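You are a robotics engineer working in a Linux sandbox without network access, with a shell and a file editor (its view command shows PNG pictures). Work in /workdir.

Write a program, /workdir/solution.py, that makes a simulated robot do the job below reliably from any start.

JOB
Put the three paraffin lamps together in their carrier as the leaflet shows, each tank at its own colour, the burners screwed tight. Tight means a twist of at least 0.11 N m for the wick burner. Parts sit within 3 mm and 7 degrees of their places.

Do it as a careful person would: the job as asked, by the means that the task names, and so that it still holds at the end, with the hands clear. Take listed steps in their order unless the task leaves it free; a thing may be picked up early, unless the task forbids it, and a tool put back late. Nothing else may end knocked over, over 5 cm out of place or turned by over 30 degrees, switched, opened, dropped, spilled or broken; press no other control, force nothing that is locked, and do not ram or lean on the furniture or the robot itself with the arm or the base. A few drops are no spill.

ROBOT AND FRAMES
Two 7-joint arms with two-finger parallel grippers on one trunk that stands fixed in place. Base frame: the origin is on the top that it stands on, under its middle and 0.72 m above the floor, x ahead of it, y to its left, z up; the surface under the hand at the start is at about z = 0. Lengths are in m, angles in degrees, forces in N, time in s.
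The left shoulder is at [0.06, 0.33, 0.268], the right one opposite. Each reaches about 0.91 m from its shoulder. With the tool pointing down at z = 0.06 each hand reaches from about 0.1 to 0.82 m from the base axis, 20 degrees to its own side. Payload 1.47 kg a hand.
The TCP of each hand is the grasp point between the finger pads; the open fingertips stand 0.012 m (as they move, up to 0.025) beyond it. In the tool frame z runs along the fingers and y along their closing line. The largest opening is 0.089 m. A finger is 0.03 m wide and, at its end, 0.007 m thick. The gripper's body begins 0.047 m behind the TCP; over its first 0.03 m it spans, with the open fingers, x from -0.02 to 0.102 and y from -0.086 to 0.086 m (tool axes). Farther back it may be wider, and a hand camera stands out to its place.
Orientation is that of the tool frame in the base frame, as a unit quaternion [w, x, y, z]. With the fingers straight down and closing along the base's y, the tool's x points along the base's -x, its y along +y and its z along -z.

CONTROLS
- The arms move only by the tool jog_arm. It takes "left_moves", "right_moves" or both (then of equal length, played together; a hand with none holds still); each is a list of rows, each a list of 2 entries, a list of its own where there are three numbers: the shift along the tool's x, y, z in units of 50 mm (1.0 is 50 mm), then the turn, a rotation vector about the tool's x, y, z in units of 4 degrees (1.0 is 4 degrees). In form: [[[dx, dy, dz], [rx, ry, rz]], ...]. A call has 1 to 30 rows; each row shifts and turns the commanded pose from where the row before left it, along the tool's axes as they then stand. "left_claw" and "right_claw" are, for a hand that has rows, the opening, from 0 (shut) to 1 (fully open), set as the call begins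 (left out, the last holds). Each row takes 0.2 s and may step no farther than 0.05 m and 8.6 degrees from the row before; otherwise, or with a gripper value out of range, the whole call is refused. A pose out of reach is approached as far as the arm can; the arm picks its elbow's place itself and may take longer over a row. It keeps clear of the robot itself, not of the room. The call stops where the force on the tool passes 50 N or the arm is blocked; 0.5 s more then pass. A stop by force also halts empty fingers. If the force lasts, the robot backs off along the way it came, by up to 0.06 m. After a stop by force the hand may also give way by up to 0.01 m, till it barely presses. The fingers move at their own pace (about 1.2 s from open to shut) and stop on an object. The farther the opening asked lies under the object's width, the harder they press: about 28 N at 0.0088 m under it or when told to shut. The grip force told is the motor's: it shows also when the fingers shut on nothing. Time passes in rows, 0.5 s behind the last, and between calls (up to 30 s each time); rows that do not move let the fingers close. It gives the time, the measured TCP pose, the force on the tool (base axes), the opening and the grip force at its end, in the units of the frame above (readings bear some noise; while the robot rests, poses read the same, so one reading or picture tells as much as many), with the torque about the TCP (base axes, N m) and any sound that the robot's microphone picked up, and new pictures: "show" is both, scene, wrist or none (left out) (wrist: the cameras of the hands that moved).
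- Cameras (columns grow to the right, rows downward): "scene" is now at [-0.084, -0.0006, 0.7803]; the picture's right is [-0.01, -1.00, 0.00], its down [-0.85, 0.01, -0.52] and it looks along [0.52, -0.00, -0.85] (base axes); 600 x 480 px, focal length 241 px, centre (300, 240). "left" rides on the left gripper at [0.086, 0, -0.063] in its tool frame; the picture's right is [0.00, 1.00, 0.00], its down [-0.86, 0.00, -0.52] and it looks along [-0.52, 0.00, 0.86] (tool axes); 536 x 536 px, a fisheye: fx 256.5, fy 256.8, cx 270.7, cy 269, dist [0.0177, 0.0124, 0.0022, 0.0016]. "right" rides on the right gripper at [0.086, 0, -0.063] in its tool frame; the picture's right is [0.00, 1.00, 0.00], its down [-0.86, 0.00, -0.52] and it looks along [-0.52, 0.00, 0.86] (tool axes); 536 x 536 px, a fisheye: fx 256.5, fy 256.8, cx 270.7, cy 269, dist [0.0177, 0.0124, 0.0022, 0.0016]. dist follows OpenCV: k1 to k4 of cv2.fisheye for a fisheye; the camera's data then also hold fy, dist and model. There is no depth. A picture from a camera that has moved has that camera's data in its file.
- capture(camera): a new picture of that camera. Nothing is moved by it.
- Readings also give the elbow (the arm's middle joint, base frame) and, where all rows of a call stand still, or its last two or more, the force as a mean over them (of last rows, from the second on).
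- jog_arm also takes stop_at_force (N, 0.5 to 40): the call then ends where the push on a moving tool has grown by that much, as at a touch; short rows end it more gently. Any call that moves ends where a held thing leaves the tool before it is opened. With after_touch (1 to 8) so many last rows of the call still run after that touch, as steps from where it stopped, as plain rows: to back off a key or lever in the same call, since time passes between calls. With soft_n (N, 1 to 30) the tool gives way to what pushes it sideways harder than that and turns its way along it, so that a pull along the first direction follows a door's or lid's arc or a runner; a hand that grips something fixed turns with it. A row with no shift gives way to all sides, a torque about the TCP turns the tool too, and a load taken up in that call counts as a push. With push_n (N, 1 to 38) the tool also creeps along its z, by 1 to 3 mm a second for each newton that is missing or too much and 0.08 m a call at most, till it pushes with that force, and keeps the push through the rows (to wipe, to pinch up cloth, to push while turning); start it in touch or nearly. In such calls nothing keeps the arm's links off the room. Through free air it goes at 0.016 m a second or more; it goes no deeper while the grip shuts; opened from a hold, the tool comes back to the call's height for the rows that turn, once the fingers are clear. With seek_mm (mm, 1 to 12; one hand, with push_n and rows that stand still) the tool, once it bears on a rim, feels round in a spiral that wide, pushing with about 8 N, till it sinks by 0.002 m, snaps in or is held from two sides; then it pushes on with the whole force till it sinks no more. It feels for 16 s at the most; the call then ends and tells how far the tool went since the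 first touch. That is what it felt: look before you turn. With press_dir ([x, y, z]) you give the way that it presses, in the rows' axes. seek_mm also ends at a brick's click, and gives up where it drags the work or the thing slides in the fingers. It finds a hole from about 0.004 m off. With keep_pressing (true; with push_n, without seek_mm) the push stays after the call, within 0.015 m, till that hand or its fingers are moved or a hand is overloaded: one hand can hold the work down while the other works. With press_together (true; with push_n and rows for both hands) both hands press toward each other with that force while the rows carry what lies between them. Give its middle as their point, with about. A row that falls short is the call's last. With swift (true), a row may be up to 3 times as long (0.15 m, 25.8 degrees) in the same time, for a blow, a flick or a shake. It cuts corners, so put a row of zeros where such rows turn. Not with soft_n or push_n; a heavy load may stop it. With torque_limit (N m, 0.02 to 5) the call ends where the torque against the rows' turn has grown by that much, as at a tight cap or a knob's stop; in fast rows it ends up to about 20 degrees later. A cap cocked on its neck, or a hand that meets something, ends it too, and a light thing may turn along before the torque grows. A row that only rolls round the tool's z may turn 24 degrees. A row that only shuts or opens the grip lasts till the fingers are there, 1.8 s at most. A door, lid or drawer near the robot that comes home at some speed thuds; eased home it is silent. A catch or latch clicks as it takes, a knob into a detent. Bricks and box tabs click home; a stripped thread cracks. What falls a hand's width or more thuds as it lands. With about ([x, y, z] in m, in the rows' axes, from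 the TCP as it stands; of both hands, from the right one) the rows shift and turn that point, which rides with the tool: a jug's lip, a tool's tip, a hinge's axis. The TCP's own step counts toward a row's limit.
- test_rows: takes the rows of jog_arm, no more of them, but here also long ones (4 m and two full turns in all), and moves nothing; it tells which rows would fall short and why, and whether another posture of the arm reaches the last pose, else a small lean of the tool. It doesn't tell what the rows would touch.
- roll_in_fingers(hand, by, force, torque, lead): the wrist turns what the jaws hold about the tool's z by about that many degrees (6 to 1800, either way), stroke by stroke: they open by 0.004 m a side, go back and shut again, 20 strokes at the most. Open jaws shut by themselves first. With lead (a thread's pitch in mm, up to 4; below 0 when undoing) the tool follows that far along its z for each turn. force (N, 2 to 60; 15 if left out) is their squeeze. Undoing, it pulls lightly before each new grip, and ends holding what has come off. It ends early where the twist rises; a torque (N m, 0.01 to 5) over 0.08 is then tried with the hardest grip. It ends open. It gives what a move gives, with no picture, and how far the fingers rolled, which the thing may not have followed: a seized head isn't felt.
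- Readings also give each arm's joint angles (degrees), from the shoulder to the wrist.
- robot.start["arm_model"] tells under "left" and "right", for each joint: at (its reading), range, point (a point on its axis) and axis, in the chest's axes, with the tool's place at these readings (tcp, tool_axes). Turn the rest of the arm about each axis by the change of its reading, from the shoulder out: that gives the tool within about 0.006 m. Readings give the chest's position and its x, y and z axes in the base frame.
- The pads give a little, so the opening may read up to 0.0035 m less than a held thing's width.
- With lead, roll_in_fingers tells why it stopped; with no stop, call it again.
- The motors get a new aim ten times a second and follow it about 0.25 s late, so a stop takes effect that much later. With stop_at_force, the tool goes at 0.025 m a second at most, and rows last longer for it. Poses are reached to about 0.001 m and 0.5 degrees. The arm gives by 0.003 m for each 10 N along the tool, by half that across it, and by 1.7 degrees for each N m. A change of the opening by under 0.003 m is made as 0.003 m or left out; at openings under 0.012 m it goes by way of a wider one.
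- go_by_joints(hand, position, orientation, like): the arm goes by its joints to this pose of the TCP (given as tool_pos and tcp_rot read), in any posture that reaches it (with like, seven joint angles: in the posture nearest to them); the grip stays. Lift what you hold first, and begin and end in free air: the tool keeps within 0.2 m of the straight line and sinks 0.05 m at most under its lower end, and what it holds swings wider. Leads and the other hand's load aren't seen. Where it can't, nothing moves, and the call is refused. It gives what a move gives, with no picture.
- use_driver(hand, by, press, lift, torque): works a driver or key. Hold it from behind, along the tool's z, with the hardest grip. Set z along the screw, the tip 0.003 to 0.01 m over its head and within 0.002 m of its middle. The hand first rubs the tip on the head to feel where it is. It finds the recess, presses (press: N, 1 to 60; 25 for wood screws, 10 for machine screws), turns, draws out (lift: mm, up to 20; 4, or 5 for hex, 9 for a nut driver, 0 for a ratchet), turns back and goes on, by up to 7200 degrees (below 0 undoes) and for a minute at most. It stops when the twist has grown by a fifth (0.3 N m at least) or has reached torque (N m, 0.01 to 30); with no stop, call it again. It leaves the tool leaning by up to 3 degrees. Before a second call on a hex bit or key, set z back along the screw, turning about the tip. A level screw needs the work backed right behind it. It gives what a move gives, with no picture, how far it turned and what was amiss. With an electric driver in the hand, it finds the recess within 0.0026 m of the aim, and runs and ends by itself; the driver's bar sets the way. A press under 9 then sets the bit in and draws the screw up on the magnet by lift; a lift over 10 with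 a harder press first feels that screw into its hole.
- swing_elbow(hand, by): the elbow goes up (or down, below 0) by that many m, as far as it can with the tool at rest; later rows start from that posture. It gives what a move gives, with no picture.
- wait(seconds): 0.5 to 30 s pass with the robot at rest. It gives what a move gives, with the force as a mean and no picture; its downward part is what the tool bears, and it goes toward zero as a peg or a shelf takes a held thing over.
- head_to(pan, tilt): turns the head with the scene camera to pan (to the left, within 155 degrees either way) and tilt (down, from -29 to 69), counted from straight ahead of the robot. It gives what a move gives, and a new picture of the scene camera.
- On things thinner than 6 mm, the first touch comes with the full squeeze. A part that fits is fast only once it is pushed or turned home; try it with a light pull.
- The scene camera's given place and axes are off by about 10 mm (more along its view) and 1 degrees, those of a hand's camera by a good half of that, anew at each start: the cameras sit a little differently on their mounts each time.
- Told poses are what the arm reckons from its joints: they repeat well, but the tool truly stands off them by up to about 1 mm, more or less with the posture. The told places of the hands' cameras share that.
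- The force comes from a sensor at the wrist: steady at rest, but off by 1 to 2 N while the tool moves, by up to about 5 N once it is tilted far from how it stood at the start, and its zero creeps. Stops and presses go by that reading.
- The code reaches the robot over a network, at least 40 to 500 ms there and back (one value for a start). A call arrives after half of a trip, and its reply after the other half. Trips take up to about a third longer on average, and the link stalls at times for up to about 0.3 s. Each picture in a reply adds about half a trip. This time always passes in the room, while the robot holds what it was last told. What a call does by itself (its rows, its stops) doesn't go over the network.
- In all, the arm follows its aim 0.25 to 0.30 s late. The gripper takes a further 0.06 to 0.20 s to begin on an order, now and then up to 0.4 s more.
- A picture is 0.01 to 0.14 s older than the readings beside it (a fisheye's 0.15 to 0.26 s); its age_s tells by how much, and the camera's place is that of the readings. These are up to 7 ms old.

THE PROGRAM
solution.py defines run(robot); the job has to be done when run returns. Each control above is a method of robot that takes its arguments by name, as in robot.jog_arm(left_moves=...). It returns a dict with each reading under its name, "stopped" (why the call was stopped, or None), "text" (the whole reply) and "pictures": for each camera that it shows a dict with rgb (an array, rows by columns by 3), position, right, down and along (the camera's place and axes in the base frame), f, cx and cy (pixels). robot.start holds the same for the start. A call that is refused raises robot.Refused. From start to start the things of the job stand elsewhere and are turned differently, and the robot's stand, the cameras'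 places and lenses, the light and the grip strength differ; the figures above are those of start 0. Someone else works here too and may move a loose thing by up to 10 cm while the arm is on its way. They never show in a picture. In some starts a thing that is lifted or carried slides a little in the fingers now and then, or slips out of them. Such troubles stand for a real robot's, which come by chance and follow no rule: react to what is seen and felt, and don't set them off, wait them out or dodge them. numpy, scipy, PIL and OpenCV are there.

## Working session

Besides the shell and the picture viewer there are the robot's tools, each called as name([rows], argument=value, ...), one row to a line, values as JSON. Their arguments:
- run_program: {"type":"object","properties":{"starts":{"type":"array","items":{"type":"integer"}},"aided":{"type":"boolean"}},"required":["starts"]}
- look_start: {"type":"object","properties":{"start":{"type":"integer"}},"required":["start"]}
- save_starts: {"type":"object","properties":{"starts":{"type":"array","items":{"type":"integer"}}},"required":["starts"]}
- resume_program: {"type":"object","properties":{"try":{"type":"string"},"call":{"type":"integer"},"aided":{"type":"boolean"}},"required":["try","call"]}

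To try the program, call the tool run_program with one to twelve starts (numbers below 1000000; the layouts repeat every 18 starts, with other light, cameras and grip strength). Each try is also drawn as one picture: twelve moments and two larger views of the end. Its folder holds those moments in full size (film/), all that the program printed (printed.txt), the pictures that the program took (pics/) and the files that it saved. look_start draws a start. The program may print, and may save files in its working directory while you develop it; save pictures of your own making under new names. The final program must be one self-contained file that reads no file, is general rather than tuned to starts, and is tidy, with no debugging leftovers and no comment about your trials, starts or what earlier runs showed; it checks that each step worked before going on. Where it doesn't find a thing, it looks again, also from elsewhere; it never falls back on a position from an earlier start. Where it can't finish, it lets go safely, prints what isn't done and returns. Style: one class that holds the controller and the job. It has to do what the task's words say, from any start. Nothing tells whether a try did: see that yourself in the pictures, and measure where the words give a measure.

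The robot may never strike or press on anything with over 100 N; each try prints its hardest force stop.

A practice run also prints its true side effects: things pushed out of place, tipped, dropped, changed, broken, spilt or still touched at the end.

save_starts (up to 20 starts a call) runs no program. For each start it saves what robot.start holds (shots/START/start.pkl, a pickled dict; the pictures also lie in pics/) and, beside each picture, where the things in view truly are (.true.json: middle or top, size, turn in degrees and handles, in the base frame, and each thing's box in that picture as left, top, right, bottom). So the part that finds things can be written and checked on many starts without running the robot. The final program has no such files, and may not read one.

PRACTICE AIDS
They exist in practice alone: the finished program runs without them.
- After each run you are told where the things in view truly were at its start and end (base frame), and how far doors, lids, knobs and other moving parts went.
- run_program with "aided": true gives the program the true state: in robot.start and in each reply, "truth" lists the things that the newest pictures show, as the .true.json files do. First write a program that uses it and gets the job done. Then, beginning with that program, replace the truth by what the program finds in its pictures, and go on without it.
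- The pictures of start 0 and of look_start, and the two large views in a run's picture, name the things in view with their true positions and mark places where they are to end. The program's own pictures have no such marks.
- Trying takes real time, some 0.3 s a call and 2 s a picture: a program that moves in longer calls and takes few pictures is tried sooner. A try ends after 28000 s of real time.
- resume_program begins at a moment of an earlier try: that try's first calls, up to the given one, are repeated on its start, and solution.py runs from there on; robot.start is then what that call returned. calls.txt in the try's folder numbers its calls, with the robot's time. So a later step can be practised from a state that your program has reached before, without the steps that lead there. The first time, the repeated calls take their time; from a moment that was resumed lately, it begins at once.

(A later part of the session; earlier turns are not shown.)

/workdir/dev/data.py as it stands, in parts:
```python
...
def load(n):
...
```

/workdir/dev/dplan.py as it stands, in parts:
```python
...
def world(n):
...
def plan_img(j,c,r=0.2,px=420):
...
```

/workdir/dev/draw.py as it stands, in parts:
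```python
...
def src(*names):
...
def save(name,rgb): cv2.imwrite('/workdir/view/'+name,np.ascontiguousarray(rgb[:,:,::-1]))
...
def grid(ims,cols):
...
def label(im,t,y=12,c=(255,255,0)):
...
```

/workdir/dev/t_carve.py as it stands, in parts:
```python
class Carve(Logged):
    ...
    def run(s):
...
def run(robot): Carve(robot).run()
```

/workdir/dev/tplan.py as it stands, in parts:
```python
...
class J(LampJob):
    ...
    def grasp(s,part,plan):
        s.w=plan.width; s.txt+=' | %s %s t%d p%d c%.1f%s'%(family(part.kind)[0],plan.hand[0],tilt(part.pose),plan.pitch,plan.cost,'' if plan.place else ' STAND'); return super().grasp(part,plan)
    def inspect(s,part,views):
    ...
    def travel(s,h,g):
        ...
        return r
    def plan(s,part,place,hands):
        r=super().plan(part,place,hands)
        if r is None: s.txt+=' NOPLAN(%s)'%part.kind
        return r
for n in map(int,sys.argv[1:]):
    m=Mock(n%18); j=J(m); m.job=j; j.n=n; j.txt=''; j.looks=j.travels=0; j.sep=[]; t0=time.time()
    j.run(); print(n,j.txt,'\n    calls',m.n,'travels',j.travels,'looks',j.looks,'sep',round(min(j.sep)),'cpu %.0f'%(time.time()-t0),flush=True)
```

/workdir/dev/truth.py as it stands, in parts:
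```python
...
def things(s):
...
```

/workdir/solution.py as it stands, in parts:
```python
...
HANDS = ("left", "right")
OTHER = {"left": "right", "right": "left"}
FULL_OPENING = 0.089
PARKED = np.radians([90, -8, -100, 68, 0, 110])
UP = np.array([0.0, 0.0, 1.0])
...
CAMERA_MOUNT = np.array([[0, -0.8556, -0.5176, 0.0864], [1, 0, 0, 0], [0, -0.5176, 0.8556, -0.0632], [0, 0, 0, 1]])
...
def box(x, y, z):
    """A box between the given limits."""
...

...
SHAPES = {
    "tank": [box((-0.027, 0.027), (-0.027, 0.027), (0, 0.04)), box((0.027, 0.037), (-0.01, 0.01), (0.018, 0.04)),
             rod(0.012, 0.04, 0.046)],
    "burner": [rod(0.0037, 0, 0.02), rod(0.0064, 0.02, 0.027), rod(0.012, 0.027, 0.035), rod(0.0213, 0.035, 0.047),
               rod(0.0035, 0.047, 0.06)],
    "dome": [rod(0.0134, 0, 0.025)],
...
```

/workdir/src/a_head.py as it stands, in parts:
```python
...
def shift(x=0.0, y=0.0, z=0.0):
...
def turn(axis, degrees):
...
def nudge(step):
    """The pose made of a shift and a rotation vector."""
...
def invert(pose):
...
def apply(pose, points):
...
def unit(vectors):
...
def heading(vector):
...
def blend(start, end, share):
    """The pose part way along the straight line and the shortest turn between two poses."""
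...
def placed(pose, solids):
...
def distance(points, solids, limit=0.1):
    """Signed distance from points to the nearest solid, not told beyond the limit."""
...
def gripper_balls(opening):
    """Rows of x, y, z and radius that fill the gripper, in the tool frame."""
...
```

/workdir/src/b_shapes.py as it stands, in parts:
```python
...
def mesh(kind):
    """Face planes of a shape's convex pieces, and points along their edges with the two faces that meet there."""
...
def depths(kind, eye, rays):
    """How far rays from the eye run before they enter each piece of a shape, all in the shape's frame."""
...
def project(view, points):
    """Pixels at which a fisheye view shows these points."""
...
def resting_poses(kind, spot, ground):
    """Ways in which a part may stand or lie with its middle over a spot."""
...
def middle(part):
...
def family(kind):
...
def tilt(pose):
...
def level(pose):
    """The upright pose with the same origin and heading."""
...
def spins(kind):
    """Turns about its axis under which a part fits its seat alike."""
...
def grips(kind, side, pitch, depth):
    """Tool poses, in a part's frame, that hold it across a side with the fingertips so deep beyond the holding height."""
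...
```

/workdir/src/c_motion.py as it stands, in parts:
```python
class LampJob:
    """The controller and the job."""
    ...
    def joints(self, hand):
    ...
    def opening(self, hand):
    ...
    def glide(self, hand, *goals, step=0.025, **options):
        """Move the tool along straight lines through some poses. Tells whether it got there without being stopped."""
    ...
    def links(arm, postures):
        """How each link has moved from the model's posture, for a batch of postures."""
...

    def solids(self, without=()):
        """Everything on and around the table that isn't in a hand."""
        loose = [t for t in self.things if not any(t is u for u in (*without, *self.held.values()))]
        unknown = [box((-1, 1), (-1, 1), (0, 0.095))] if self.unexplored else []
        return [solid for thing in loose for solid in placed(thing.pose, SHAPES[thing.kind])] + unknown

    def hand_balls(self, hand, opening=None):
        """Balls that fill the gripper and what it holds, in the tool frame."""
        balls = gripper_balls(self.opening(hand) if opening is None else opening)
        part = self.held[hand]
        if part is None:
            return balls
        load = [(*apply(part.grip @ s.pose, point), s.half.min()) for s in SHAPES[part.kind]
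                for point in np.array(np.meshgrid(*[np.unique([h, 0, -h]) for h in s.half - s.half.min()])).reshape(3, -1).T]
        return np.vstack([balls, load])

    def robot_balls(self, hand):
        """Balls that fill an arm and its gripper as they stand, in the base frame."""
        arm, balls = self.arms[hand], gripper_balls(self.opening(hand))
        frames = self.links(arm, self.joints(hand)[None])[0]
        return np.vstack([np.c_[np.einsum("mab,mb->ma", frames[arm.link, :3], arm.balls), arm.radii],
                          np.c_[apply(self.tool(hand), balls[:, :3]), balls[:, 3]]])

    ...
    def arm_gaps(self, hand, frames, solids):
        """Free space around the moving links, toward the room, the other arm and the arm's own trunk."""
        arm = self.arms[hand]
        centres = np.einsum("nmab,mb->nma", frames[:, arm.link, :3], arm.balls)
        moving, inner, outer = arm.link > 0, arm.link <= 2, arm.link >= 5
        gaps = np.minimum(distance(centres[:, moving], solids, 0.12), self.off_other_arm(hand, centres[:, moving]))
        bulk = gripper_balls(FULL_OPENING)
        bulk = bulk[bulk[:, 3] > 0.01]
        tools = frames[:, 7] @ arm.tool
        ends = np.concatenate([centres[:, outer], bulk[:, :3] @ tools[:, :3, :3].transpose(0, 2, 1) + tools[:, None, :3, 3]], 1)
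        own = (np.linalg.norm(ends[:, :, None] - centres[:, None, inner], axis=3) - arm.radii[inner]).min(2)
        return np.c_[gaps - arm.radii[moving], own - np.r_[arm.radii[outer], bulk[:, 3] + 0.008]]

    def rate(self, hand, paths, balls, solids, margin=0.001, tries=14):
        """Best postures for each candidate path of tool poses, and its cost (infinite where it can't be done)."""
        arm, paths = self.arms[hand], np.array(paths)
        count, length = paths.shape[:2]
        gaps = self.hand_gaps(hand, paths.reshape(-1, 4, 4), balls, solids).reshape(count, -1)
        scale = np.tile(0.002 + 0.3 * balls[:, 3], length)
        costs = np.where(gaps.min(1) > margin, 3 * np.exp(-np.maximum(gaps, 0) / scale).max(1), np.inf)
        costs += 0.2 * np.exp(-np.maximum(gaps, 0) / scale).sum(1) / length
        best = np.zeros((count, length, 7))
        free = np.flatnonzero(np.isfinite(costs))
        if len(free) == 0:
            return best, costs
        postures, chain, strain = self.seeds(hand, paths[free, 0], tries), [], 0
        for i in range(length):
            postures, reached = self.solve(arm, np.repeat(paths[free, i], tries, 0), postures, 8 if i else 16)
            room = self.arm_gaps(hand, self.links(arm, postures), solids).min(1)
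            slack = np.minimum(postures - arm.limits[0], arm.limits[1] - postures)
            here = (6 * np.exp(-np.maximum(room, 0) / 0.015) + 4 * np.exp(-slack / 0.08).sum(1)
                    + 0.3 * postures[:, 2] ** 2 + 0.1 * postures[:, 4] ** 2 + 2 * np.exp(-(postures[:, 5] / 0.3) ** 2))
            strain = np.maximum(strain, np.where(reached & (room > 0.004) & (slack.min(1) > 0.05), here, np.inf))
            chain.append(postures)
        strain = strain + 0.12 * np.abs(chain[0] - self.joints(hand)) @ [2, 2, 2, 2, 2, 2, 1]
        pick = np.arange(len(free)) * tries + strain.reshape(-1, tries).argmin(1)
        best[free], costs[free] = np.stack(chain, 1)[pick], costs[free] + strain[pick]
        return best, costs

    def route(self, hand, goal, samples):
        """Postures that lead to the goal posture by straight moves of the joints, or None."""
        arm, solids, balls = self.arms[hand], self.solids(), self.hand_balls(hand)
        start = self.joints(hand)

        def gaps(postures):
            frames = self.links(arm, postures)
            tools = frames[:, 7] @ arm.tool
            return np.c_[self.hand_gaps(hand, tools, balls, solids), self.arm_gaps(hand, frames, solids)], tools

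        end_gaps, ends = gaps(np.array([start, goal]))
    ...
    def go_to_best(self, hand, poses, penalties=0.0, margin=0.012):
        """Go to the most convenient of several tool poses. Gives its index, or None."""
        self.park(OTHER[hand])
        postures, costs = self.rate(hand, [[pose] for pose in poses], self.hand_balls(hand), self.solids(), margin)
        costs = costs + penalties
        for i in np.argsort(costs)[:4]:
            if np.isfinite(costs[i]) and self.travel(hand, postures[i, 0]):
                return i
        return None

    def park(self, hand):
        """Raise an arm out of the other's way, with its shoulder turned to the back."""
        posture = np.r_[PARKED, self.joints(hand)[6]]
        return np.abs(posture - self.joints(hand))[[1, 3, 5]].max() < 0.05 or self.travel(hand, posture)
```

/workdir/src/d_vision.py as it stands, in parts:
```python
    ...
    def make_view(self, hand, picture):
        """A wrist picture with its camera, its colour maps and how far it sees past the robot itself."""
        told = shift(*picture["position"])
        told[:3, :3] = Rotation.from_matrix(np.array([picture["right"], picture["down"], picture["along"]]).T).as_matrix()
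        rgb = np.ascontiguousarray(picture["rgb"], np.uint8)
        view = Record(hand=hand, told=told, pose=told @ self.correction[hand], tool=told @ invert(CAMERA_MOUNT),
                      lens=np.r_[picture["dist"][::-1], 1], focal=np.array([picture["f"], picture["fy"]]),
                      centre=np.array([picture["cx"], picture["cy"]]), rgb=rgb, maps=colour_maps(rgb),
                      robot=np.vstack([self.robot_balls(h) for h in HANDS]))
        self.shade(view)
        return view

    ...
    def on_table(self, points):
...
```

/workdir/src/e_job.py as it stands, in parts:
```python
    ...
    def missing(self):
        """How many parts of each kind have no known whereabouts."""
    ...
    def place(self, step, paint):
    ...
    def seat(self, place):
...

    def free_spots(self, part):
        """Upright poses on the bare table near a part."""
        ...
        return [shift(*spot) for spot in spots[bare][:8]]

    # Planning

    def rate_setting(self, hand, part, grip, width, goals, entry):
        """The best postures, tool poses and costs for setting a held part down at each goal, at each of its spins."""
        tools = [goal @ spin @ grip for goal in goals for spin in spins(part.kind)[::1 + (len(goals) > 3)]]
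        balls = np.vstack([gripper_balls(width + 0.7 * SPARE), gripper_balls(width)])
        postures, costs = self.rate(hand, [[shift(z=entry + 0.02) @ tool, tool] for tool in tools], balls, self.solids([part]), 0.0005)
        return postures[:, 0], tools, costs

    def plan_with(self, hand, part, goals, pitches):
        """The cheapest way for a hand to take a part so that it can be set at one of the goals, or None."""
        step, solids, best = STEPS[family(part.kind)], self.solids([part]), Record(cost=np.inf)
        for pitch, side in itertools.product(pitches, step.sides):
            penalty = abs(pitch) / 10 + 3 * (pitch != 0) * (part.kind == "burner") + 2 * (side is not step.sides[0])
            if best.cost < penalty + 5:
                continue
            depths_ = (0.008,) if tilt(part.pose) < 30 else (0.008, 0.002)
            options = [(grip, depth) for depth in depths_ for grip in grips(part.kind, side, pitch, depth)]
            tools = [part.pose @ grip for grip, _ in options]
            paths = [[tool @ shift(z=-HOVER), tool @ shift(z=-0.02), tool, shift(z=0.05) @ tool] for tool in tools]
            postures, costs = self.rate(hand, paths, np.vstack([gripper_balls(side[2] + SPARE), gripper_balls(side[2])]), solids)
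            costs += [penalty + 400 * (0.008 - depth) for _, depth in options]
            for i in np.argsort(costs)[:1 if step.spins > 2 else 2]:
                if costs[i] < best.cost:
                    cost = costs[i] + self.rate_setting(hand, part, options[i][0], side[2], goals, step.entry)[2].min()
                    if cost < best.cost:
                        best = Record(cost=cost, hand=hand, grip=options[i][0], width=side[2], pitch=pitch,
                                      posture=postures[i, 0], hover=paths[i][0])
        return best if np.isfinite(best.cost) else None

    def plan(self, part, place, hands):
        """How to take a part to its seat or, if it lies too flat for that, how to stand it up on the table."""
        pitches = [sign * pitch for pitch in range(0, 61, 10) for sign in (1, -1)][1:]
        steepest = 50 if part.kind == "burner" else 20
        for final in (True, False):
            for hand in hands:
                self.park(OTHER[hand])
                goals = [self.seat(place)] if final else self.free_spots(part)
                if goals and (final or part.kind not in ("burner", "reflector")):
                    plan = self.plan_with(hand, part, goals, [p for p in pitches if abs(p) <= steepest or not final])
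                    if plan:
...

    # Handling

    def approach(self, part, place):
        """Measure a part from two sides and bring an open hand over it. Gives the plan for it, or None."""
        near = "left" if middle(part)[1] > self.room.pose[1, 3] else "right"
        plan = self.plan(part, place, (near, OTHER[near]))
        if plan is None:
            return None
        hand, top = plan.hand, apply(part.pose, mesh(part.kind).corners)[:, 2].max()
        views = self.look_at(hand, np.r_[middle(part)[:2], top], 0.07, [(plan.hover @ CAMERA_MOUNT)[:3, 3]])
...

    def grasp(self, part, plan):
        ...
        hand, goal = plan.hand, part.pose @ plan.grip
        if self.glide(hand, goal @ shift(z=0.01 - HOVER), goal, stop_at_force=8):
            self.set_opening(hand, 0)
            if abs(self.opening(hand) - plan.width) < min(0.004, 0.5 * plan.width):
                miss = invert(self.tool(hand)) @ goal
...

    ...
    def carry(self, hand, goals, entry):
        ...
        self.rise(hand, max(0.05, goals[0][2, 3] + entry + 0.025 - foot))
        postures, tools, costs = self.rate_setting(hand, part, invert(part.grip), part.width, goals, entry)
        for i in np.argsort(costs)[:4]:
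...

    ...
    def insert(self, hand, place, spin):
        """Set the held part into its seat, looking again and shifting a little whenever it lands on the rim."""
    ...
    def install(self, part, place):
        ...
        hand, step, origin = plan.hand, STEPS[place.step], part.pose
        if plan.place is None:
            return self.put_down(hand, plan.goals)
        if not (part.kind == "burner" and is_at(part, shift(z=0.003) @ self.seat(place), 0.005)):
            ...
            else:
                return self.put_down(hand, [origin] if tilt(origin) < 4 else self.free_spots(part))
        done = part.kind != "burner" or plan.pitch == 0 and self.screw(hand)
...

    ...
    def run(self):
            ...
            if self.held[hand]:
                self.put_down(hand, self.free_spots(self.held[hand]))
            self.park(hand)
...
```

View /workdir/view/a.png

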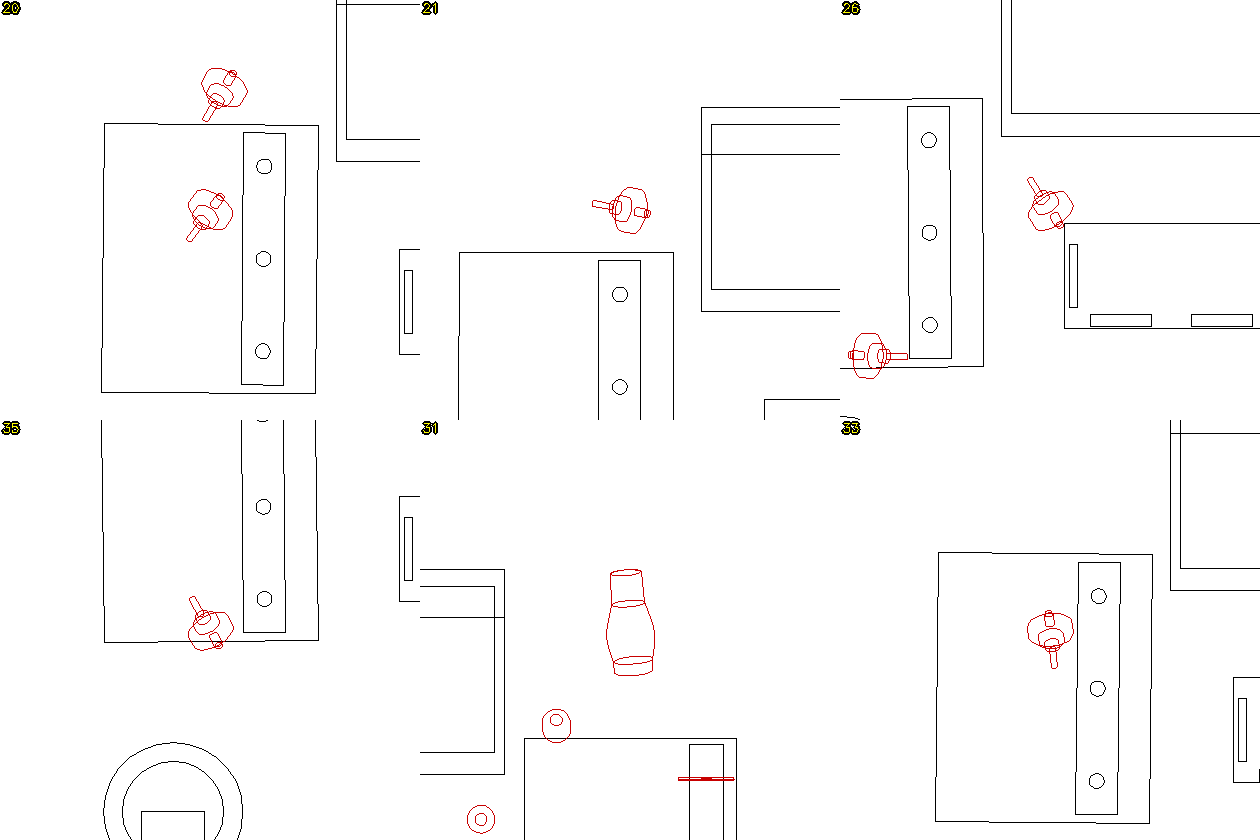

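```bash
cd /workdir; export OMP_NUM_THREADS=1 OPENBLAS_NUM_THREADS=1; python - <<'E'
p='src/c_motion.py'; s=open(p).read()
old=s[s.index('    def solids(self'):s.index('    def hand_balls')]
new='''    def solids(self, without=()):
        """Everything on and around the table that isn't in a hand."""
        loose = [t for t in self.things if not any(t is u for u in (*without, *self.held.values()))]
        unknown = [box((-1, 1), (-1, 1), (0, 0.095))] if self.unexplored else []
        return [solid for thing in loose for solid in placed(thing.pose, SHAPES[thing.kind])] + unknown

    def surroundings(self, hand, without=(), parked=True):
        """What a hand has to keep clear of: the things, and the other arm as it stands or will stand when parked."""
        other = OTHER[hand]
        balls = self.robot_balls(other, np.r_[PARKED, self.joints(other)[6]] if parked else self.joints(other))
        return Record(solids=self.solids(without), balls=balls[balls[:, 3] > 0.01])

'''
s=s.replace(old,new)
old=s[s.index('    def robot_balls'):s.index('        bulk = gripper_balls(FULL_OPENING)')]
new='''    def robot_balls(self, hand, posture):
        """Balls that fill an arm and its gripper, in the base frame."""
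        arm, balls = self.arms[hand], gripper_balls(self.opening(hand))
        frames = self.links(arm, posture[None])[0]
        tool = self.tool(hand) if np.array_equal(posture, self.joints(hand)) else frames[7] @ arm.tool
        return np.vstack([np.c_[np.einsum("mab,mb->ma", frames[arm.link, :3], arm.balls), arm.radii],
                          np.c_[apply(tool, balls[:, :3]), balls[:, 3]]])

    @staticmethod
    def room_at(centres, around, limit):
        """Free space around points, not told beyond the limit."""
        balls = around.balls
        squares = (centres ** 2).sum(-1)[..., None] - 2 * centres @ balls[:, :3].T + (balls[:, :3] ** 2).sum(1)
        return np.minimum(distance(centres, around.solids, limit), (np.sqrt(np.maximum(squares, 0)) - balls[:, 3]).min(-1) - 0.015)

    def hand_gaps(self, tools, balls, around):
        """Free space around each ball of the hand, for a batch of tool poses."""
        return self.room_at(balls[:, :3] @ tools[:, :3, :3].transpose(0, 2, 1) + tools[:, None, :3, 3], around, 0.07) - balls[:, 3]

    def arm_gaps(self, arm, frames, around):
        """Free space around the moving links, toward the room, the other arm and the arm's own trunk."""
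        centres = np.einsum("nmab,mb->nma", frames[:, arm.link, :3], arm.balls)
        moving, inner, outer = arm.link > 0, arm.link <= 2, arm.link >= 5
        gaps = self.room_at(centres[:, moving], around, 0.12)
'''
s=s.replace(old,new)
s=s.replace("def rate(self, hand, paths, balls, solids,","def rate(self, hand, paths, balls, around,")
s=s.replace("self.hand_gaps(hand, paths.reshape(-1, 4, 4), balls, solids)","self.hand_gaps(paths.reshape(-1, 4, 4), balls, around)")
s=s.replace("self.arm_gaps(hand, self.links(arm, postures), solids)","self.arm_gaps(arm, self.links(arm, postures), around)")
s=s.replace("arm, solids, balls = self.arms[hand], self.solids(), self.hand_balls(hand)","arm, around, balls = self.arms[hand], self.surroundings(hand, parked=False), self.hand_balls(hand)")
s=s.replace("self.hand_gaps(hand, tools, balls, solids), self.arm_gaps(hand, frames, solids)","self.hand_gaps(tools, balls, around), self.arm_gaps(arm, frames, around)")
s=s.replace("self.hand_balls(hand), self.solids(), margin)","self.hand_balls(hand), self.surroundings(hand), margin)")
s=s.replace('''        posture = np.r_[PARKED, self.joints(hand)[6]]
        return np.abs(posture - self.joints(hand))[[1, 3, 5]].max() < 0.05 or self.travel(hand, posture)
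''','''        return self.is_parked(hand) or self.travel(hand, np.r_[PARKED, self.joints(hand)[6]])

    def is_parked(self, hand):
        return np.abs(PARKED - self.joints(hand)[:6])[[1, 3, 5]].max() < 0.05
''')
open(p,'w').write(s)
p='src/d_vision.py'; s=open(p).read()
s=s.replace("self.robot_balls(h) for h","self.robot_balls(h, self.joints(h)) for h")
open(p,'w').write(s)

p='src/e_job.py'; s=open(p).read()
old=s[s.index('    def free_spots'):s.index('    # Handling')]
new='''    # Planning

    def rate_taking(self, hand, part, tools, width):
        """The postures in which to hover before taking a part at each of these tool poses, and the costs."""
        paths = [[tool @ shift(z=-HOVER), tool @ shift(z=-0.02), tool, shift(z=0.05) @ tool] for tool in tools]
        balls = np.vstack([gripper_balls(width + SPARE), gripper_balls(width)])
        postures, costs = self.rate(hand, paths, balls, self.surroundings(hand, [part]))
        return postures[:, 0], costs

    def rate_setting(self, hand, part, grip, width, goals, entry):
        """The same for setting a held part down at each goal and each of its spins, with the tool poses."""
        tools = [goal @ spin @ grip for goal in goals for spin in spins(part.kind)]
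        balls = np.vstack([gripper_balls(width + 0.7 * SPARE), gripper_balls(width)])
        postures, costs = self.rate(hand, [[shift(z=entry + 0.02) @ tool, tool] for tool in tools], balls,
                                    self.surroundings(hand, [part]), 0.0005)
        return postures[:, 0], costs, tools

    def stopovers(self, hand, part, lean):
        """Resting poses with this lean, on the bare table near a part, from which the hand can take it more easily."""
        spots = FLOOR_PLAN[::10, ::10].reshape(-1, 2)
        over = np.c_[spots, np.full(len(spots), 0.065)]
        room, reach = distance(over, self.solids([part, self.room])), np.linalg.norm(spots - self.arms[hand].points[1, :2], axis=1)
        costs = np.linalg.norm(spots - middle(part)[:2], axis=1) + 2 * np.abs(reach - 0.38) - 6 * room
        inside = np.all([self.on_table(over + edge) for edge in 0.08 * np.r_[np.eye(3), -np.eye(3)]], 0)
        goals = [pose for i in [i for i in np.argsort(costs) if room[i] > 0.066 and inside[i]][:5]
                 for pose in resting_poses(part.kind, spots[i], 0) if abs(tilt(pose) - lean) < 1]
        if not goals:
            return []
        side, pitch = STEPS[family(part.kind)].sides[0], max(lean - 50, 0)
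        options = [grip for sign in {1, -1 if pitch else 1} for grip in grips(part.kind, side, sign * pitch, 0.005)[::3]]
        costs = self.rate_taking(hand, part, [goal @ grip for goal in goals for grip in options], side[2])[1]
        costs = costs.reshape(len(goals), -1).min(1)
        return [goals[i] for i in np.argsort(costs)[:4] if np.isfinite(costs[i])]

    def plan_with(self, hand, part, goals, steepest):
        """The cheapest way for a hand to take a part so that it can be set at one of the goals."""
        step, best = STEPS[family(part.kind)], Record(cost=np.inf)
        for pitch, side in itertools.product(sorted(range(-steepest, steepest + 1, 10), key=abs), step.sides):
            penalty = abs(pitch) / 12 + 3 * (pitch != 0) * (part.kind == "burner") + 2 * (side is not step.sides[0])
            if best.cost < penalty + 4 or not goals:
                continue
            options = [(grip, 400 * (0.008 - depth)) for depth in ((0.008,) if tilt(part.pose) < 30 else (0.008, 0.002))
                       for grip in grips(part.kind, side, pitch, depth)]
            postures, costs = self.rate_taking(hand, part, [part.pose @ grip for grip, _ in options], side[2])
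            costs += [penalty + shallow for _, shallow in options]
            for i in np.argsort(costs)[:1 if step.spins > 2 else 2]:
                if costs[i] < best.cost:
                    cost = costs[i] + self.rate_setting(hand, part, options[i][0], side[2], goals, step.entry)[1].min()
                    if cost < best.cost:
                        best = Record(cost=cost, hand=hand, grip=options[i][0], width=side[2], pitch=pitch, goals=goals,
                                      posture=postures[i], hover=part.pose @ options[i][0] @ shift(z=-HOVER))
        return best

    def plan(self, part, place, hands):
        """How to take a part to its seat or, where that can't be done in one go, to a stopover. None if there is no way."""
        leans = [lean for lean in LOOKS[part.kind].tilts[:2] if lean or part.kind != "burner"]
        for lean in [None] + leans * (part.kind != "reflector"):
            best = Record(cost=np.inf)
            for hand in hands:
                if best.cost > 11:
                    plan = (self.plan_with(hand, part, [self.seat(place)], 70 if part.kind == "burner" else 20) if lean is None
                            else self.plan_with(hand, part, self.stopovers(hand, part, lean), 90))
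                    plan.cost += 3 * (hand != hands[0])
                    best = min(best, plan, key=lambda plan: plan.cost)
            if np.isfinite(best.cost):
                best.final = lean is None
                return best
        return None

'''
s=s.replace(old,new)
s=s.replace('''        near = "left" if middle(part)[1] > self.room.pose[1, 3] else "right"
        plan = self.plan(part, place, (near, OTHER[near]))
        if plan is None:
            return None
''','''        leftward = middle(part)[1] - self.room.pose[1, 3] + 0.15 * (int(self.is_parked("right")) - int(self.is_parked("left")))
        plan = self.plan(part, place, HANDS if leftward > 0 else HANDS[::-1])
        if plan is None or not self.park(OTHER[plan.hand]):
            return None
''')
s=s.replace("postures, tools, costs = self.rate_setting","postures, costs, tools = self.rate_setting")
s=s.replace("        if plan.place is None:\n","        if not plan.final:\n")
s=s.replace("self.free_spots(part))","self.stopovers(hand, part, LOOKS[part.kind].tilts[part.kind == \"burner\"]))")
s=s.replace("self.free_spots(self.held[hand])","self.stopovers(hand, self.held[hand], 0)")
s=s.replace('''        if self.glide(hand, goal @ shift(z=0.01 - HOVER), goal, stop_at_force=8):
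''','''        self.glide(hand, goal @ shift(z=0.01 - HOVER), goal, stop_at_force=8)
        if np.linalg.norm((self.tool(hand) - goal)[:3, 3]) < 0.003:
''')
open(p,'w').write(s)
E
sed -i "s/'' if plan.place else ' STAND'/'' if plan.final else ' STAND%d'%tilt(plan.goals[0])/" dev/tplan.py
(python dev/tplan.py 19 20 21 23 24 26 > /tmp/a1.txt 2>&1 & python dev/tplan.py 27 28 30 31 33 35 > /tmp/a2.txt 2>&1; wait); cat /tmp/a1.txt /tmp/a2.txt | grep -v "^The three" | sed 's/ t0 p0 / /g'
```

```text
19  | t l t0 p-20 c7.7 | t l t9 p0 c2.8 | t l c5.0 | b l c4.7 | b l t72 p-20 c11.9 | b l c2.2 | b l t64 p0 c3.5 | d r t0 p-10 c3.8 STAND0 | d r t0 p-30 c6.3 STAND0 | d r t0 p-20 c6.0 STAND0 | d r c5.9 | d r c4.5 | d r c8.1 | r r c2.8 | r r c2.8 | r r c3.7 | c r c2.5 | c r c2.6 | c r t0 p-10 c3.8 
    calls 248 travels 60 looks 76 sep 30 cpu 25
20  | t l c5.8 | t l c3.1 | t l c5.2 | b l c5.3 | b l t60 p70 c16.4 | b l c2.2 | b l t61 p40 c11.0 | b l c2.4 | d l c4.4 | d r c4.7 | d r t0 p-10 c4.7 STAND0 | d r c5.1 | r r t0 p10 c6.3 | r r c3.1 | r r c2.6 | c r c3.0 | c r c2.5 | c r t0 p-20 c5.9 
    calls 226 travels 55 looks 70 sep 43 cpu 21
21  | t l t10 p0 c5.4 | t l t13 p0 c3.5 | t l t7 p0 c6.3 | b l c6.5 | b l c2.9 | b l t62 p-70 c12.3 STAND61 | b l t62 p0 c4.6 | d l c5.2 | d r c4.6 | d r c4.4 | r l c4.2 | r r c4.0 | r r c2.7 | c r c3.5 | c r t0 p-20 c10.3 | c r c3.4 
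    calls 221 travels 53 looks 64 sep 44 cpu 23
23  | t l c7.1 | t l c3.1 | t l c6.5 | b l c2.7 | b l t6 p-20 c9.1 | b l c2.3 | b l t73 p-30 c8.5 | b l c3.8 | d r c4.9 | d l c4.6 | d r c4.6 | r l c4.2 | r r c4.0 | r r c2.7 | c r c3.5 | c r c2.4 | c r t0 p-10 c5.1 
    calls 225 travels 56 looks 66 sep 38 cpu 14
24  | t r c7.4 | t l t9 p0 c2.7 | t l c5.7 | b l c7.0 | b l c2.8 | b l t64 p-20 c9.1 | b l c2.2 | d l c4.4 | d r c5.1 | d r t0 p-20 c5.2 STAND0 | d r c5.7 | r r c4.3 | r r c2.9 | r r c2.8 | c r c2.9 | c r c2.8 | c r t0 p-10 c4.4 
    calls 235 travels 54 looks 67 sep 39 cpu 16
26  | t r t0 p10 c9.8 | t l t7 p0 c3.1 | t l c6.1 | b l c2.8 | b l t63 p-30 c9.0 | b l c2.1 | b r t64 p-60 c11.6 | b r c2.1 | d r c4.8 | d r t0 p-20 c7.8 STAND0 | d r c5.7 | d r c8.0 | r r t0 p-10 c5.5 | r r c3.1 | r r c2.7 | c r c3.1 | c r c3.1 | c r c2.7 
    calls 237 travels 57 looks 71 sep 40 cpu 20
27  | t l t0 p-10 c8.4 | t l t10 p0 c2.9 | t l c5.1 | b l c4.6 | b l t62 p-10 c8.6 | b l c2.2 | b l t74 p-20 c11.1 | b l c2.3 | d l c4.3 | d r c4.4 | d r t0 p-20 c10.2 STAND0 | d r c4.4 | r r c4.1 | r r c2.8 | r r c2.6 | c r c2.5 | c r c2.6 | c r c2.7 
    calls 224 travels 55 looks 70 sep 38 cpu 16
28  | t l t10 p0 c6.0 | t l t4 p0 c3.3 | t l c5.1 | b l c5.1 | b l t70 p-20 c8.8 | b l c2.2 | b l t59 p0 c5.1 | d l c4.4 | d r t0 p-10 c5.7 STAND0 | d r c5.0 | d r c4.8 | r r c2.9 | r r c2.9 | r r t0 p-10 c4.8 | c r c2.8 | c r c2.4 | c r t0 p20 c5.5 
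    calls 210 travels 53 looks 67 sep 30 cpu 16
30  | t l c6.8 | t l t7 p0 c3.1 | t l c6.5 | b l t62 p0 c3.5 | b l t63 p0 c3.9 | b l t62 p-50 c10.5 | b l c4.0 | d r c5.2 | d r c5.0 | d r t0 p-30 c6.4 STAND0 | d r c5.8 | r l c4.2 | r r c4.1 | r r c2.7 | c r c3.6 | c l t0 p-20 c5.3 | c r c2.7 
    calls 248 travels 58 looks 68 sep 37 cpu 17
31  | t l t11 p-10 c7.3 | t l c3.3 | t l c6.5 | b l t0 p-10 c8.3 | b l c2.1 | b l t71 p-10 c8.2 | b l c2.4 | b l t74 p-40 c9.4 | b l c4.1 | d r t25 p0 c5.0 | d r c4.3 | d r t23 p-20 c4.9 STAND0 | d r c4.6 | r l c4.2 | r r c4.0 | r r c2.7 | c r c3.5 | c r c3.0 | c r t100 p70 c9.0 STAND0 | c r c2.4 
    calls 254 travels 62 looks 77 sep 44 cpu 18
33  | t l t0 p20 c8.0 STAND0 | t l c2.9 | t l t0 p-10 c6.8 | t l c5.5 | b l c3.3 | b l c2.9 | b l t60 p50 c13.2 | b l c2.2 | d r c4.7 | d r c5.5 | d r c8.0 | r r c3.0 | r r c3.0 | r r c3.3 | c r c2.6 | c r c2.9 | c r t0 p-10 c4.1 
    calls 227 travels 53 looks 67 sep 40 cpu 13
35  | t l t7 p-10 c7.0 | t l t5 p0 c2.9 | t l t14 p0 c4.8 | b l c2.9 | b l c2.6 | b l t61 p-90 c14.4 STAND61 | b l t62 p0 c3.6 | d r c4.7 | d r c6.7 | d r t0 p-20 c5.4 STAND0 | d r c7.1 | r r c2.8 | r r c2.8 | r r c3.7 | c r c2.4 | c r c2.6 | c r t99 p80 c11.3 STAND0 | c r c4.0 
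    calls 230 travels 57 looks 72 sep 35 cpu 33
```

```bash
cd /workdir; export OMP_NUM_THREADS=1 OPENBLAS_NUM_THREADS=1; cat > dev/sim.py <<'E'
import sys; sys.path.insert(0,'/workdir/dev')
from draw import *
exec(src(),globals())
from mock import Mock
import time
RGB={'red':(170,25,30),'green':(30,130,70),'blue':(50,80,170),'brass':(205,165,40),'copper':(175,80,40),'black':(15,12,10),'white':(215,215,215),'board':(165,120,95),'rim':(200,200,200),None:(120,85,65)}
class Sim(Mock):
    def __init__(s,n,events=()):
        super().__init__(n%18); s.events=dict(events); s.rng=np.random.default_rng(n); s.hold={h:None for h in HANDS}; s.grasps=0; s.pics=0
        s.world=[Record(**d) for d in pickle.load(open(f'/workdir/dev/world{n}.pkl','rb'))]; s.car=s.world[2]
        for t in s.world:
            if t.kind in LOOKS and tilt(t.pose)<8 and 'tank' not in t.kind: t.pose=level(t.pose)
            if t.kind=='burner' and tilt(t.pose)<8: t.pose[2,3]=0.011
        s.err={h:nudge(s.rng.normal(size=6)*[.003,.003,.003,.005,.005,.005]) for h in HANDS}; s.rays={}; s.cams=s.start['pictures']
        s.job=LampJob(s); s.start=dict(s.start,pictures={h:s.picture(h) for h in HANDS})
    def pose(s,h):
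        w,x,y,z=s.r[h+'_tcp_rot']; return nudge(np.r_[s.r[h+'_tool_pos'],Rotation.from_quat([x,y,z,w]).as_rotvec()])
    def picture(s,h):
        p=dict(s.cams[h]); T=s.pose(h); told=T@CAMERA_MOUNT; C=told@s.err[h]; s.pics+=1
        if h not in s.rays:
            g=np.stack(np.meshgrid(np.arange(536.),np.arange(536.)),-1).reshape(-1,2); d=(g-[p['cx'],p['cy']])/[p['f'],p['fy']]; r=np.linalg.norm(d,axis=1); a=np.linspace(0,1.7,500)
            th=np.interp(r,a*np.polyval(np.r_[p['dist'][::-1],1],a**2),a); s.rays[h]=np.c_[unit(d)*np.sin(th)[:,None],np.cos(th)].astype(np.float32)
        R=s.rays[h]@C[:3,:3].T; eye=C[:3,3]; z=np.where(R[:,2]<0,-eye[2]/np.minimum(R[:,2],-1e-6),9); im=np.where(z[:,None]<2,[[205,170,125]],[[70,75,60]]).astype(np.float32)
        v=Record(pose=C,lens=np.r_[p['dist'][::-1],1],focal=np.array([p['f'],p['fy']]),centre=np.array([p['cx'],p['cy']]))
        for t in sorted(s.world,key=lambda t:t.kind=='chimney'):
            if t.kind in('room','stand'): continue
            c=mesh(t.kind).corners; m=apply(t.pose,(c.min(0)+c.max(0))/2)-eye; rad=np.linalg.norm(np.ptp(c,axis=0))/2
            I=np.flatnonzero((m@m-np.maximum(R@m,0)**2<rad**2))
            for i in np.array_split(I,len(I)//8000+1):
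                if not len(i): continue
                D=depths(t.kind,apply(invert(t.pose),eye),R[i]@t.pose[:3,:3]); d=D.min(1); k=D.argmin(1); ok=d<z[i]
                if t.kind=='chimney': im[i[ok]]*=[0.72,0.8,0.8]; continue
                im[i[ok]]=np.array([RGB[q.colour] for q in SHAPES[t.kind]])[k[ok]]; z[i[ok]]=d[ok]
        im=im.reshape(536,536,3).astype(np.uint8); a=np.linspace(0,6.29,40)
        for t in s.world:
            if t.kind in('chimney','reflector'):
                P=np.c_[.0136*np.cos(a),.0136*np.sin(a),0*a+.096] if t.kind=='chimney' else np.c_[0*a,.0262*np.cos(a),.0665+.0262*np.sin(a)]
                cv2.polylines(im,[(project(v,apply(t.pose,P))*16).round().astype(np.int32)],True,(235,240,240),2,cv2.LINE_AA,4)
        for b in gripper_balls(s.r[h+'_gripper_width'])[:]:
            q=apply(T,b[:3]); d=np.linalg.norm(q-eye)
            if d>1.6*b[3]: cv2.circle(im,tuple(project(v,q).round().astype(int).tolist()),int(b[3]/d*256),(20,20,22),-1)
        im=(cv2.GaussianBlur(im,(0,0),0.7)+s.rng.normal(size=im.shape)*2).clip(0,255).astype(np.uint8); s.last=im
        p.update(rgb=im,position=told[:3,3].tolist(),right=told[:3,0].tolist(),down=told[:3,1].tolist(),along=told[:3,2].tolist()); return p
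    def seats(s,kind):
        st=STEPS[family(kind)]
        if 'tank' in kind: return [s.car.pose@shift(y=y)@st.seat for y in POCKETS.values()]
        return [t.pose@st.seat for t in s.world if family(t.kind)==st.base and getattr(t,'seated',0)]
    def sync(s):
        s.r['stopped']=None; s.r['pictures']={}
        for h in HANDS:
            if s.hold[h]: s.hold[h].pose=s.pose(h)@s.hold[h].grip
    def go_by_joints(s,hand,**k):
        before=s.pose(hand); super().go_by_joints(hand,**k); s.sync(); t=s.hold[hand]; e=s.events.get(s.grasps)
        if t and e in('drop','lie','slide'):
            s.events.pop(s.grasps); print('   EVENT',e,t.kind)
            if e=='slide': t.grip=shift(z=0.004)@t.grip; s.sync()
            else:
                s.drop(t,blend(before,s.pose(hand),0.4)[:2,3],e=='lie'); s.hold[hand]=None; s.r[hand+'_gripper_width']=0.0; s.r['stopped']='the thing left the fingers'
        if not t and e=='move':
            t=min([t for t in s.world if t.kind in LOOKS and not getattr(t,'seated',0) and t.kind!='reflector'],key=lambda t:np.linalg.norm(middle(t)-s.pose(hand)[:3,3]))
            if np.linalg.norm(middle(t)-s.pose(hand)[:3,3])<0.13: s.events.pop(s.grasps); print('   EVENT move',t.kind); s.drop(t,middle(t)[:2],False)
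        if not t and e=='carrier':
            s.events.pop(s.grasps); print('   EVENT carrier'); d=shift(-0.03,0.04)@s.car.pose@turn('z',8)@invert(s.car.pose)
            for u in s.world:
                if u is s.car or getattr(u,'seated',0): u.pose=d@u.pose
        return s.r
    def drop(s,t,xy,lie):
        so=[q for u in s.world if u is not t and u.kind!='room' for q in placed(u.pose,SHAPES[u.kind])]
        for i in range(300):
            a=s.rng.uniform(0,7); p=xy+s.rng.uniform(0.04,0.1+i/2000)*np.array([np.cos(a),np.sin(a)])
            if distance(np.r_[p,0][None],so)[0]>0.045 and abs(p[1]-s.car.pose[1,3])<0.55: break
        P=[q for q in resting_poses(t.kind,p,0) if (tilt(q)>5)==(lie or t.kind in('burner','reflector'))]; t.pose=P[s.rng.integers(len(P))]; print('     now at',t.pose[:3,3],round(tilt(t.pose)))
    def jog_arm(s,show=None,stop_at_force=None,**k):
        h='left' if 'left_moves' in k else 'right'; w0=s.r[h+'_gripper_width']; super().jog_arm(**k); s.sync(); t=s.hold[h]
        if h+'_claw' in k and k[h+'_claw']==0 and not t:
            for u in s.world:
                if u.kind in LOOKS:
                    st=STEPS[family(u.kind)]; g=invert(s.pose(h))@u.pose; q=apply(g,UP*st.height)
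                    if abs(q[0])<0.012 and abs(q[1])<0.012 and -0.01<q[2]<0.026:
                        side=st.sides[-1 if abs(g[1,0])>0.7 else 0]; u.grip=shift(y=-apply(g,[side[1],0,st.height])[1])@g; s.hold[h]=u; s.r[h+'_gripper_width']=side[2]; s.grasps+=1; s.sync()
        elif h+'_claw' in k and t and k[h+'_claw']*.089>w0:
            s.hold[h]=None; t.seated=0
            for S in s.seats(t.kind):
                if np.linalg.norm((S-t.pose)[:3,3])<0.0025: t.seated=1
        elif stop_at_force and t:
            st=STEPS[family(t.kind)]; lift=-apply(t.pose,mesh(t.kind).corners)[:,2].min()
            for S in s.seats(t.kind):
                d=np.linalg.norm((S-t.pose)[:2,3])
                if d<0.02: lift=S[2,3]-t.pose[2,3]+(0.005*(t.kind=='burner') if d<(0.0015 if t.kind in('chimney','reflector') else 0.003) else st.entry)
            if lift>0: s.r[h+'_tool_pos']=(np.array(s.r[h+'_tool_pos'])+lift*UP).tolist(); s.sync(); s.r['stopped']='the force changed by as much as was asked'
        if show: s.r['pictures']={h:s.picture(h)}
        return s.r
    def roll_in_fingers(s,hand,**k):
        s.r=dict(s.r); s.r[hand+'_tool_pos']=(np.array(s.r[hand+'_tool_pos'])-0.005*UP).tolist(); s.sync(); s.hold[hand].seated=1; s.hold[hand]=None; s.r[hand+'_gripper_width']+=0.008
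        s.r['text']='the twist rose to the torque asked for'; return s.r
class J(LampJob):
    def install(s,part,place):
        t=time.time(); n=s.robot.pics; super().install(part,place); print(' ',place.paint,place.step,'OK' if place.part else '--',s.robot.pics-n,end=';',flush=True)
    def search(s,*a): print(' SEARCH',s.missing(),end=''); super().search(*a); print(' ->',s.missing())
    def survey(s):
        super().survey(); print(' survey',s.missing(),[round(np.abs(s.correction[h]-s.robot.err[h]).max()*1e3,1) for h in HANDS])
if __name__=='__main__':
    m=Sim(int(sys.argv[1]),eval(sys.argv[2]) if len(sys.argv)>2 else ()); save('a.png',m.last); j=J(m); m.job=j; t0=time.time(); j.run()
    print('seated',sum(getattr(t,'seated',0) for t in m.world),'calls',m.n,'pics',m.pics,'cpu',round(time.time()-t0))
E
(timeout 560 python dev/sim.py 19 > /tmp/a1.txt 2>&1 & timeout 560 python dev/sim.py 31 "{1:'slide',2:'move',4:'drop',12:'lie'}" > /tmp/a2.txt 2>&1; wait); cat /tmp/a1.txt /tmp/a2.txt
```

```text
 survey {} [np.float64(1.2), np.float64(0.8)]
  blue tank OK 4;  green tank OK 4;  red tank OK 4;  blue burner OK 4;  green burner OK 4;  red burner -- 2;  red burner -- 0;  red burner -- 0;  red burner -- 0;  red burner -- 0;  red burner -- 0;  red burner -- 0;  red burner -- 0;  red burner -- 0;  red burner -- 0;  red burner -- 0;  red burner -- 0;Giving up: a burner can't be put in
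Not done: burner of the red lamp, dome of the red lamp, dome of the green lamp, dome of the blue lamp, reflector of the red lamp, reflector of the green lamp, reflector of the blue lamp, chimney of the red lamp, chimney of the green lamp, chimney of the blue lamp
seated 5 calls 139 pics 42 cpu 112
 survey {} [np.float64(1.6), np.float64(0.8)]
   EVENT slide blue tank
  blue tank OK 4;  green tank OK 4;   EVENT move burner
     now at [0.2335 0.3508 0.0024] 62
 SEARCH {'burner': 1} -> {}
  red tank -- 4;  red tank OK 4;   EVENT drop burner
     now at [0.3795 0.3148 0.0024] 62
 SEARCH {'burner': 1} -> {}
  blue burner -- 4;  blue burner -- 4;  blue burner OK 3;  green burner -- 4;  green burner OK 3;  red burner -- 4;  red burner OK 3;  red dome OK 4;   EVENT lie dome
     now at [ 0.1745 -0.0106  0.0132] 90
 SEARCH {'dome': 1} -> {}
  green dome -- 4;  green dome -- 0;  green dome -- 4;  green dome -- 0;  green dome OK 4;  blue dome -- 0;  blue dome -- 0;  blue dome -- 0;  blue dome -- 0;  blue dome -- 0;  blue dome -- 0;  blue dome -- 0;  blue dome -- 0;Giving up: a dome can't be put in
Not done: dome of the blue lamp, reflector of the red lamp, reflector of the green lamp, reflector of the blue lamp, chimney of the red lamp, chimney of the green lamp, chimney of the blue lamp
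seated 8 calls 274 pics 77 cpu 173
```

```bash
cd /workdir; export OMP_NUM_THREADS=1 OPENBLAS_NUM_THREADS=1; python - <<'E'
p='dev/sim.py'; s=open(p).read()
s=s.replace("    def search(s,*a):","""    def plan(s,part,place,hands):
        r=super().plan(part,place,hands)
        if r is None:
            print(' NOPLAN',part.kind,middle(part).round(3),round(tilt(part.pose)),round(heading(part.pose[:3,2])),hands,end='')
            pickle.dump(([vars(t) for t in s.things],s.reading,[i for i,t in enumerate(s.things) if t is part][0],s.seat(place)),open(f'/tmp/noplan{sys.argv[1]}.pkl','wb'))
        return r
    def travel(s,h,g):
        r=super().travel(h,g)
        if not r: print(' NOROUTE',h,np.degrees(s.joints(h)).round(),np.degrees(g).round(),end='')
        return r
    def search(s,*a):""")
open(p,'w').write(s)
E
(timeout 560 python dev/sim.py 19 > /tmp/a1.txt 2>&1 & timeout 560 python dev/sim.py 31 "{1:'slide',2:'move',4:'drop',12:'lie'}" > /tmp/a2.txt 2>&1; wait); cat /tmp/a1.txt /tmp/a2.txt | cut -c1-700
```

```text
 survey {} [np.float64(1.2), np.float64(0.8)]
  blue tank OK 4;  green tank OK 4;  red tank OK 4;  blue burner OK 4;  green burner OK 4; NOPLAN burner [0.499 0.24  0.022] 72 53 ('left',)  red burner -- 2; NOPLAN burner [0.499 0.24  0.022] 72 53 ('left', 'right')  red burner -- 0; NOPLAN burner [0.499 0.24  0.022] 72 53 ('left', 'right')  red burner -- 0; NOPLAN burner [0.499 0.24  0.022] 72 53 ('left', 'right')  red burner -- 0; NOPLAN burner [0.499 0.24  0.022] 72 53 ('left', 'right')  red burner -- 0; NOPLAN burner [0.499 0.24  0.022] 72 53 ('left', 'right')  red burner -- 0; NOPLAN burner [0.499 0.24  0.022] 72 53 ('left', 'right')  red burner -- 0; NOPLAN burner [0.499 0.24  0.022] 72 53 ('left', 'right')  red burner -- 0; NOPLAN bu
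Not done: burner of the red lamp, dome of the red lamp, dome of the green lamp, dome of the blue lamp, reflector of the red lamp, reflector of the green lamp, reflector of the blue lamp, chimney of the red lamp, chimney of the green lamp, chimney of the blue lamp
seated 5 calls 139 pics 42 cpu 103
 survey {} [np.float64(1.6), np.float64(0.8)]
   EVENT slide blue tank
  blue tank OK 4;  green tank OK 4;   EVENT move burner
     now at [0.2335 0.3508 0.0024] 62
 SEARCH {'burner': 1} -> {}
  red tank -- 4;  red tank OK 4;   EVENT drop burner
     now at [0.3795 0.3148 0.0024] 62
 NOROUTE left [ 36. -36. -22. 152. -14.  70.  28.] [ 58.  -6.  -3. 138.   6.  56.  31.] SEARCH {'burner': 1} -> {}
  blue burner -- 4;  blue burner -- 4;  blue burner OK 3;  green burner -- 4;  green burner OK 3;  red burner -- 4;  red burner OK 3;  red dome OK 4;   EVENT lie dome
     now at [ 0.1745 -0.0106  0.0132] 90
 NOROUTE right [ 63.   8.   4. 120.  -1.  51. -13.] [ 63.   9.   4. 120.  -1.  51. -13.] SEARCH {'dome': 1} -> {}
  green dome -- 4; NOPLAN dome [ 0.164 -0.004  0.013] 90 150 ('right', 'left')  green dome -- 0;  green dome -- 4; NOPLAN dome [ 0.164 -0.004  0.013] 90 150 ('right', 'left')  green dome -- 0;  green dome OK 4; NOPLAN dome [ 0.164 -0.004  0.013] 90 150 ('right', 'left')  blue dome -- 0; NOPLAN dome [ 0.164 -0.004  0.013] 90 150 ('right', 'left')  blue dome -- 0; NOPLAN dome [ 0.164 -0.004  0.013] 90 150 ('right', 'left')  blue dome -- 0; NOPLAN dome [ 0.164 -0.004  0.013] 90 150 ('right', 'left')  blue dome -- 0; NOPLAN dome [ 0.164 -0.004  0.013] 90 150 ('right', 'left')  blue dome -- 0; NOPLAN dome [ 0.164 -0.004  0.013] 90 150 ('right', 'left')  blue dome -- 0; NOPLAN dome [ 0.164 -0.004 
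Not done: dome of the blue lamp, reflector of the red lamp, reflector of the green lamp, reflector of the blue lamp, chimney of the red lamp, chimney of the green lamp, chimney of the blue lamp
seated 8 calls 274 pics 77 cpu 160
```

```bash
cd /workdir; export OMP_NUM_THREADS=1 OPENBLAS_NUM_THREADS=1; cat > dev/dplan2.py <<'E'
from dplan import *
ims=[]
for n in map(int,sys.argv[1:]):
    th,r,i,seat=pickle.load(open(f'/tmp/noplan{n}.pkl','rb')); j=world(n); j.things=[Record(**d) for d in th]; j.room,j.carrier=j.things[1:3]; j.reading=r; part=j.things[i]; kind=part.kind
    print([(t.kind,(invert(j.room.pose)@t.pose)[:3,3].round(3),round(tilt(t.pose),1)) for t in j.things[3:4]])
    for hand in HANDS:
        st=STEPS[family(kind)]; side=st.sides[0]; s=''
        for pitch in range(-130,131,10):
            G=[g for d in(0.008,0.002) for g in grips(kind,side,pitch,d)]; tools=[part.pose@g for g in G]
            paths=np.array([[t@shift(z=-HOVER),t@shift(z=-0.02),t,shift(z=0.05)@t] for t in tools]); balls=np.vstack([gripper_balls(side[2]+SPARE),gripper_balls(side[2])]); so=j.surroundings(hand,[part])
            g=j.hand_gaps(paths.reshape(-1,4,4),balls,so).reshape(len(G),-1).min(1); _,c=j.rate(hand,paths,balls,so)
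            if g.max()>0: s+=' %d:%.0f/%d/%d'%(pitch,g.max()*1e3,(g>0.001).sum(),np.isfinite(c).sum())
        print(n,hand,middle(part).round(3),'tilt',round(tilt(part.pose)),'dir',round(heading(part.pose[:3,2])),s,[[(g[:2,3].round(2),round(heading(g[:3,2]))) for g in j.stopovers(hand,part,l)] for l in LOOKS[kind].tilts[:2]])
    ims.append(label(plan_img(j,middle(part)),n))
save('a.png',grid(ims,3))
E
python dev/dplan2.py 19 31
```

```text
[('leaflet', array([ 0.138, -0.015, -0.   ]), np.float64(0.0))]
19 left [0.499 0.24  0.022] tilt 72 dir 53  -30:0/0/0 -20:1/0/0 30:0/0/0 [[(array([0.56, 0.32]), 0), (array([0.44, 0.48]), 0), (array([0.56, 0.28]), 0), (array([0.4 , 0.48]), 0)], [(array([0.54, 0.25]), 60), (array([0.54, 0.29]), 60), (array([0.42, 0.45]), 60), (array([0.38, 0.45]), 60)]]
19 right [0.499 0.24  0.022] tilt 72 dir 53  -30:0/0/0 -20:1/0/0 30:0/0/0 [[(array([0.16, 0.12]), 0), (array([0.16, 0.08]), 0), (array([0.2 , 0.04]), 0), (array([0.16, 0.04]), 0)], [(array([0.13, 0.1 ]), 30), (array([0.14, 0.05]), 60), (array([0.14, 0.01]), 60), (array([ 0.2 , -0.04]), 90)]]
[('leaflet', array([ 0.138, -0.013, -0.   ]), np.float64(0.0))]
31 left [ 0.164 -0.004  0.013] tilt 90 dir 150  -110:7/2/2 -100:9/4/4 -90:9/3/3 -80:2/1/1 80:2/1/1 90:4/1/1 100:2/1/1 110:3/1/1 [[(array([ 0.12, -0.12]), 0), (array([ 0.16, -0.08]), 0), (array([ 0.08, -0.16]), 0), (array([ 0.08, -0.12]), 0)], []]
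31 right [ 0.164 -0.004  0.013] tilt 90 dir 150  -110:7/2/2 -100:9/4/4 -90:9/3/3 -80:2/1/1 80:2/1/1 90:4/1/1 100:2/1/1 110:3/1/1 [[(array([0.12, 0.16]), 0), (array([0.12, 0.12]), 0), (array([0.08, 0.16]), 0), (array([0.08, 0.12]), 0)], []]
```

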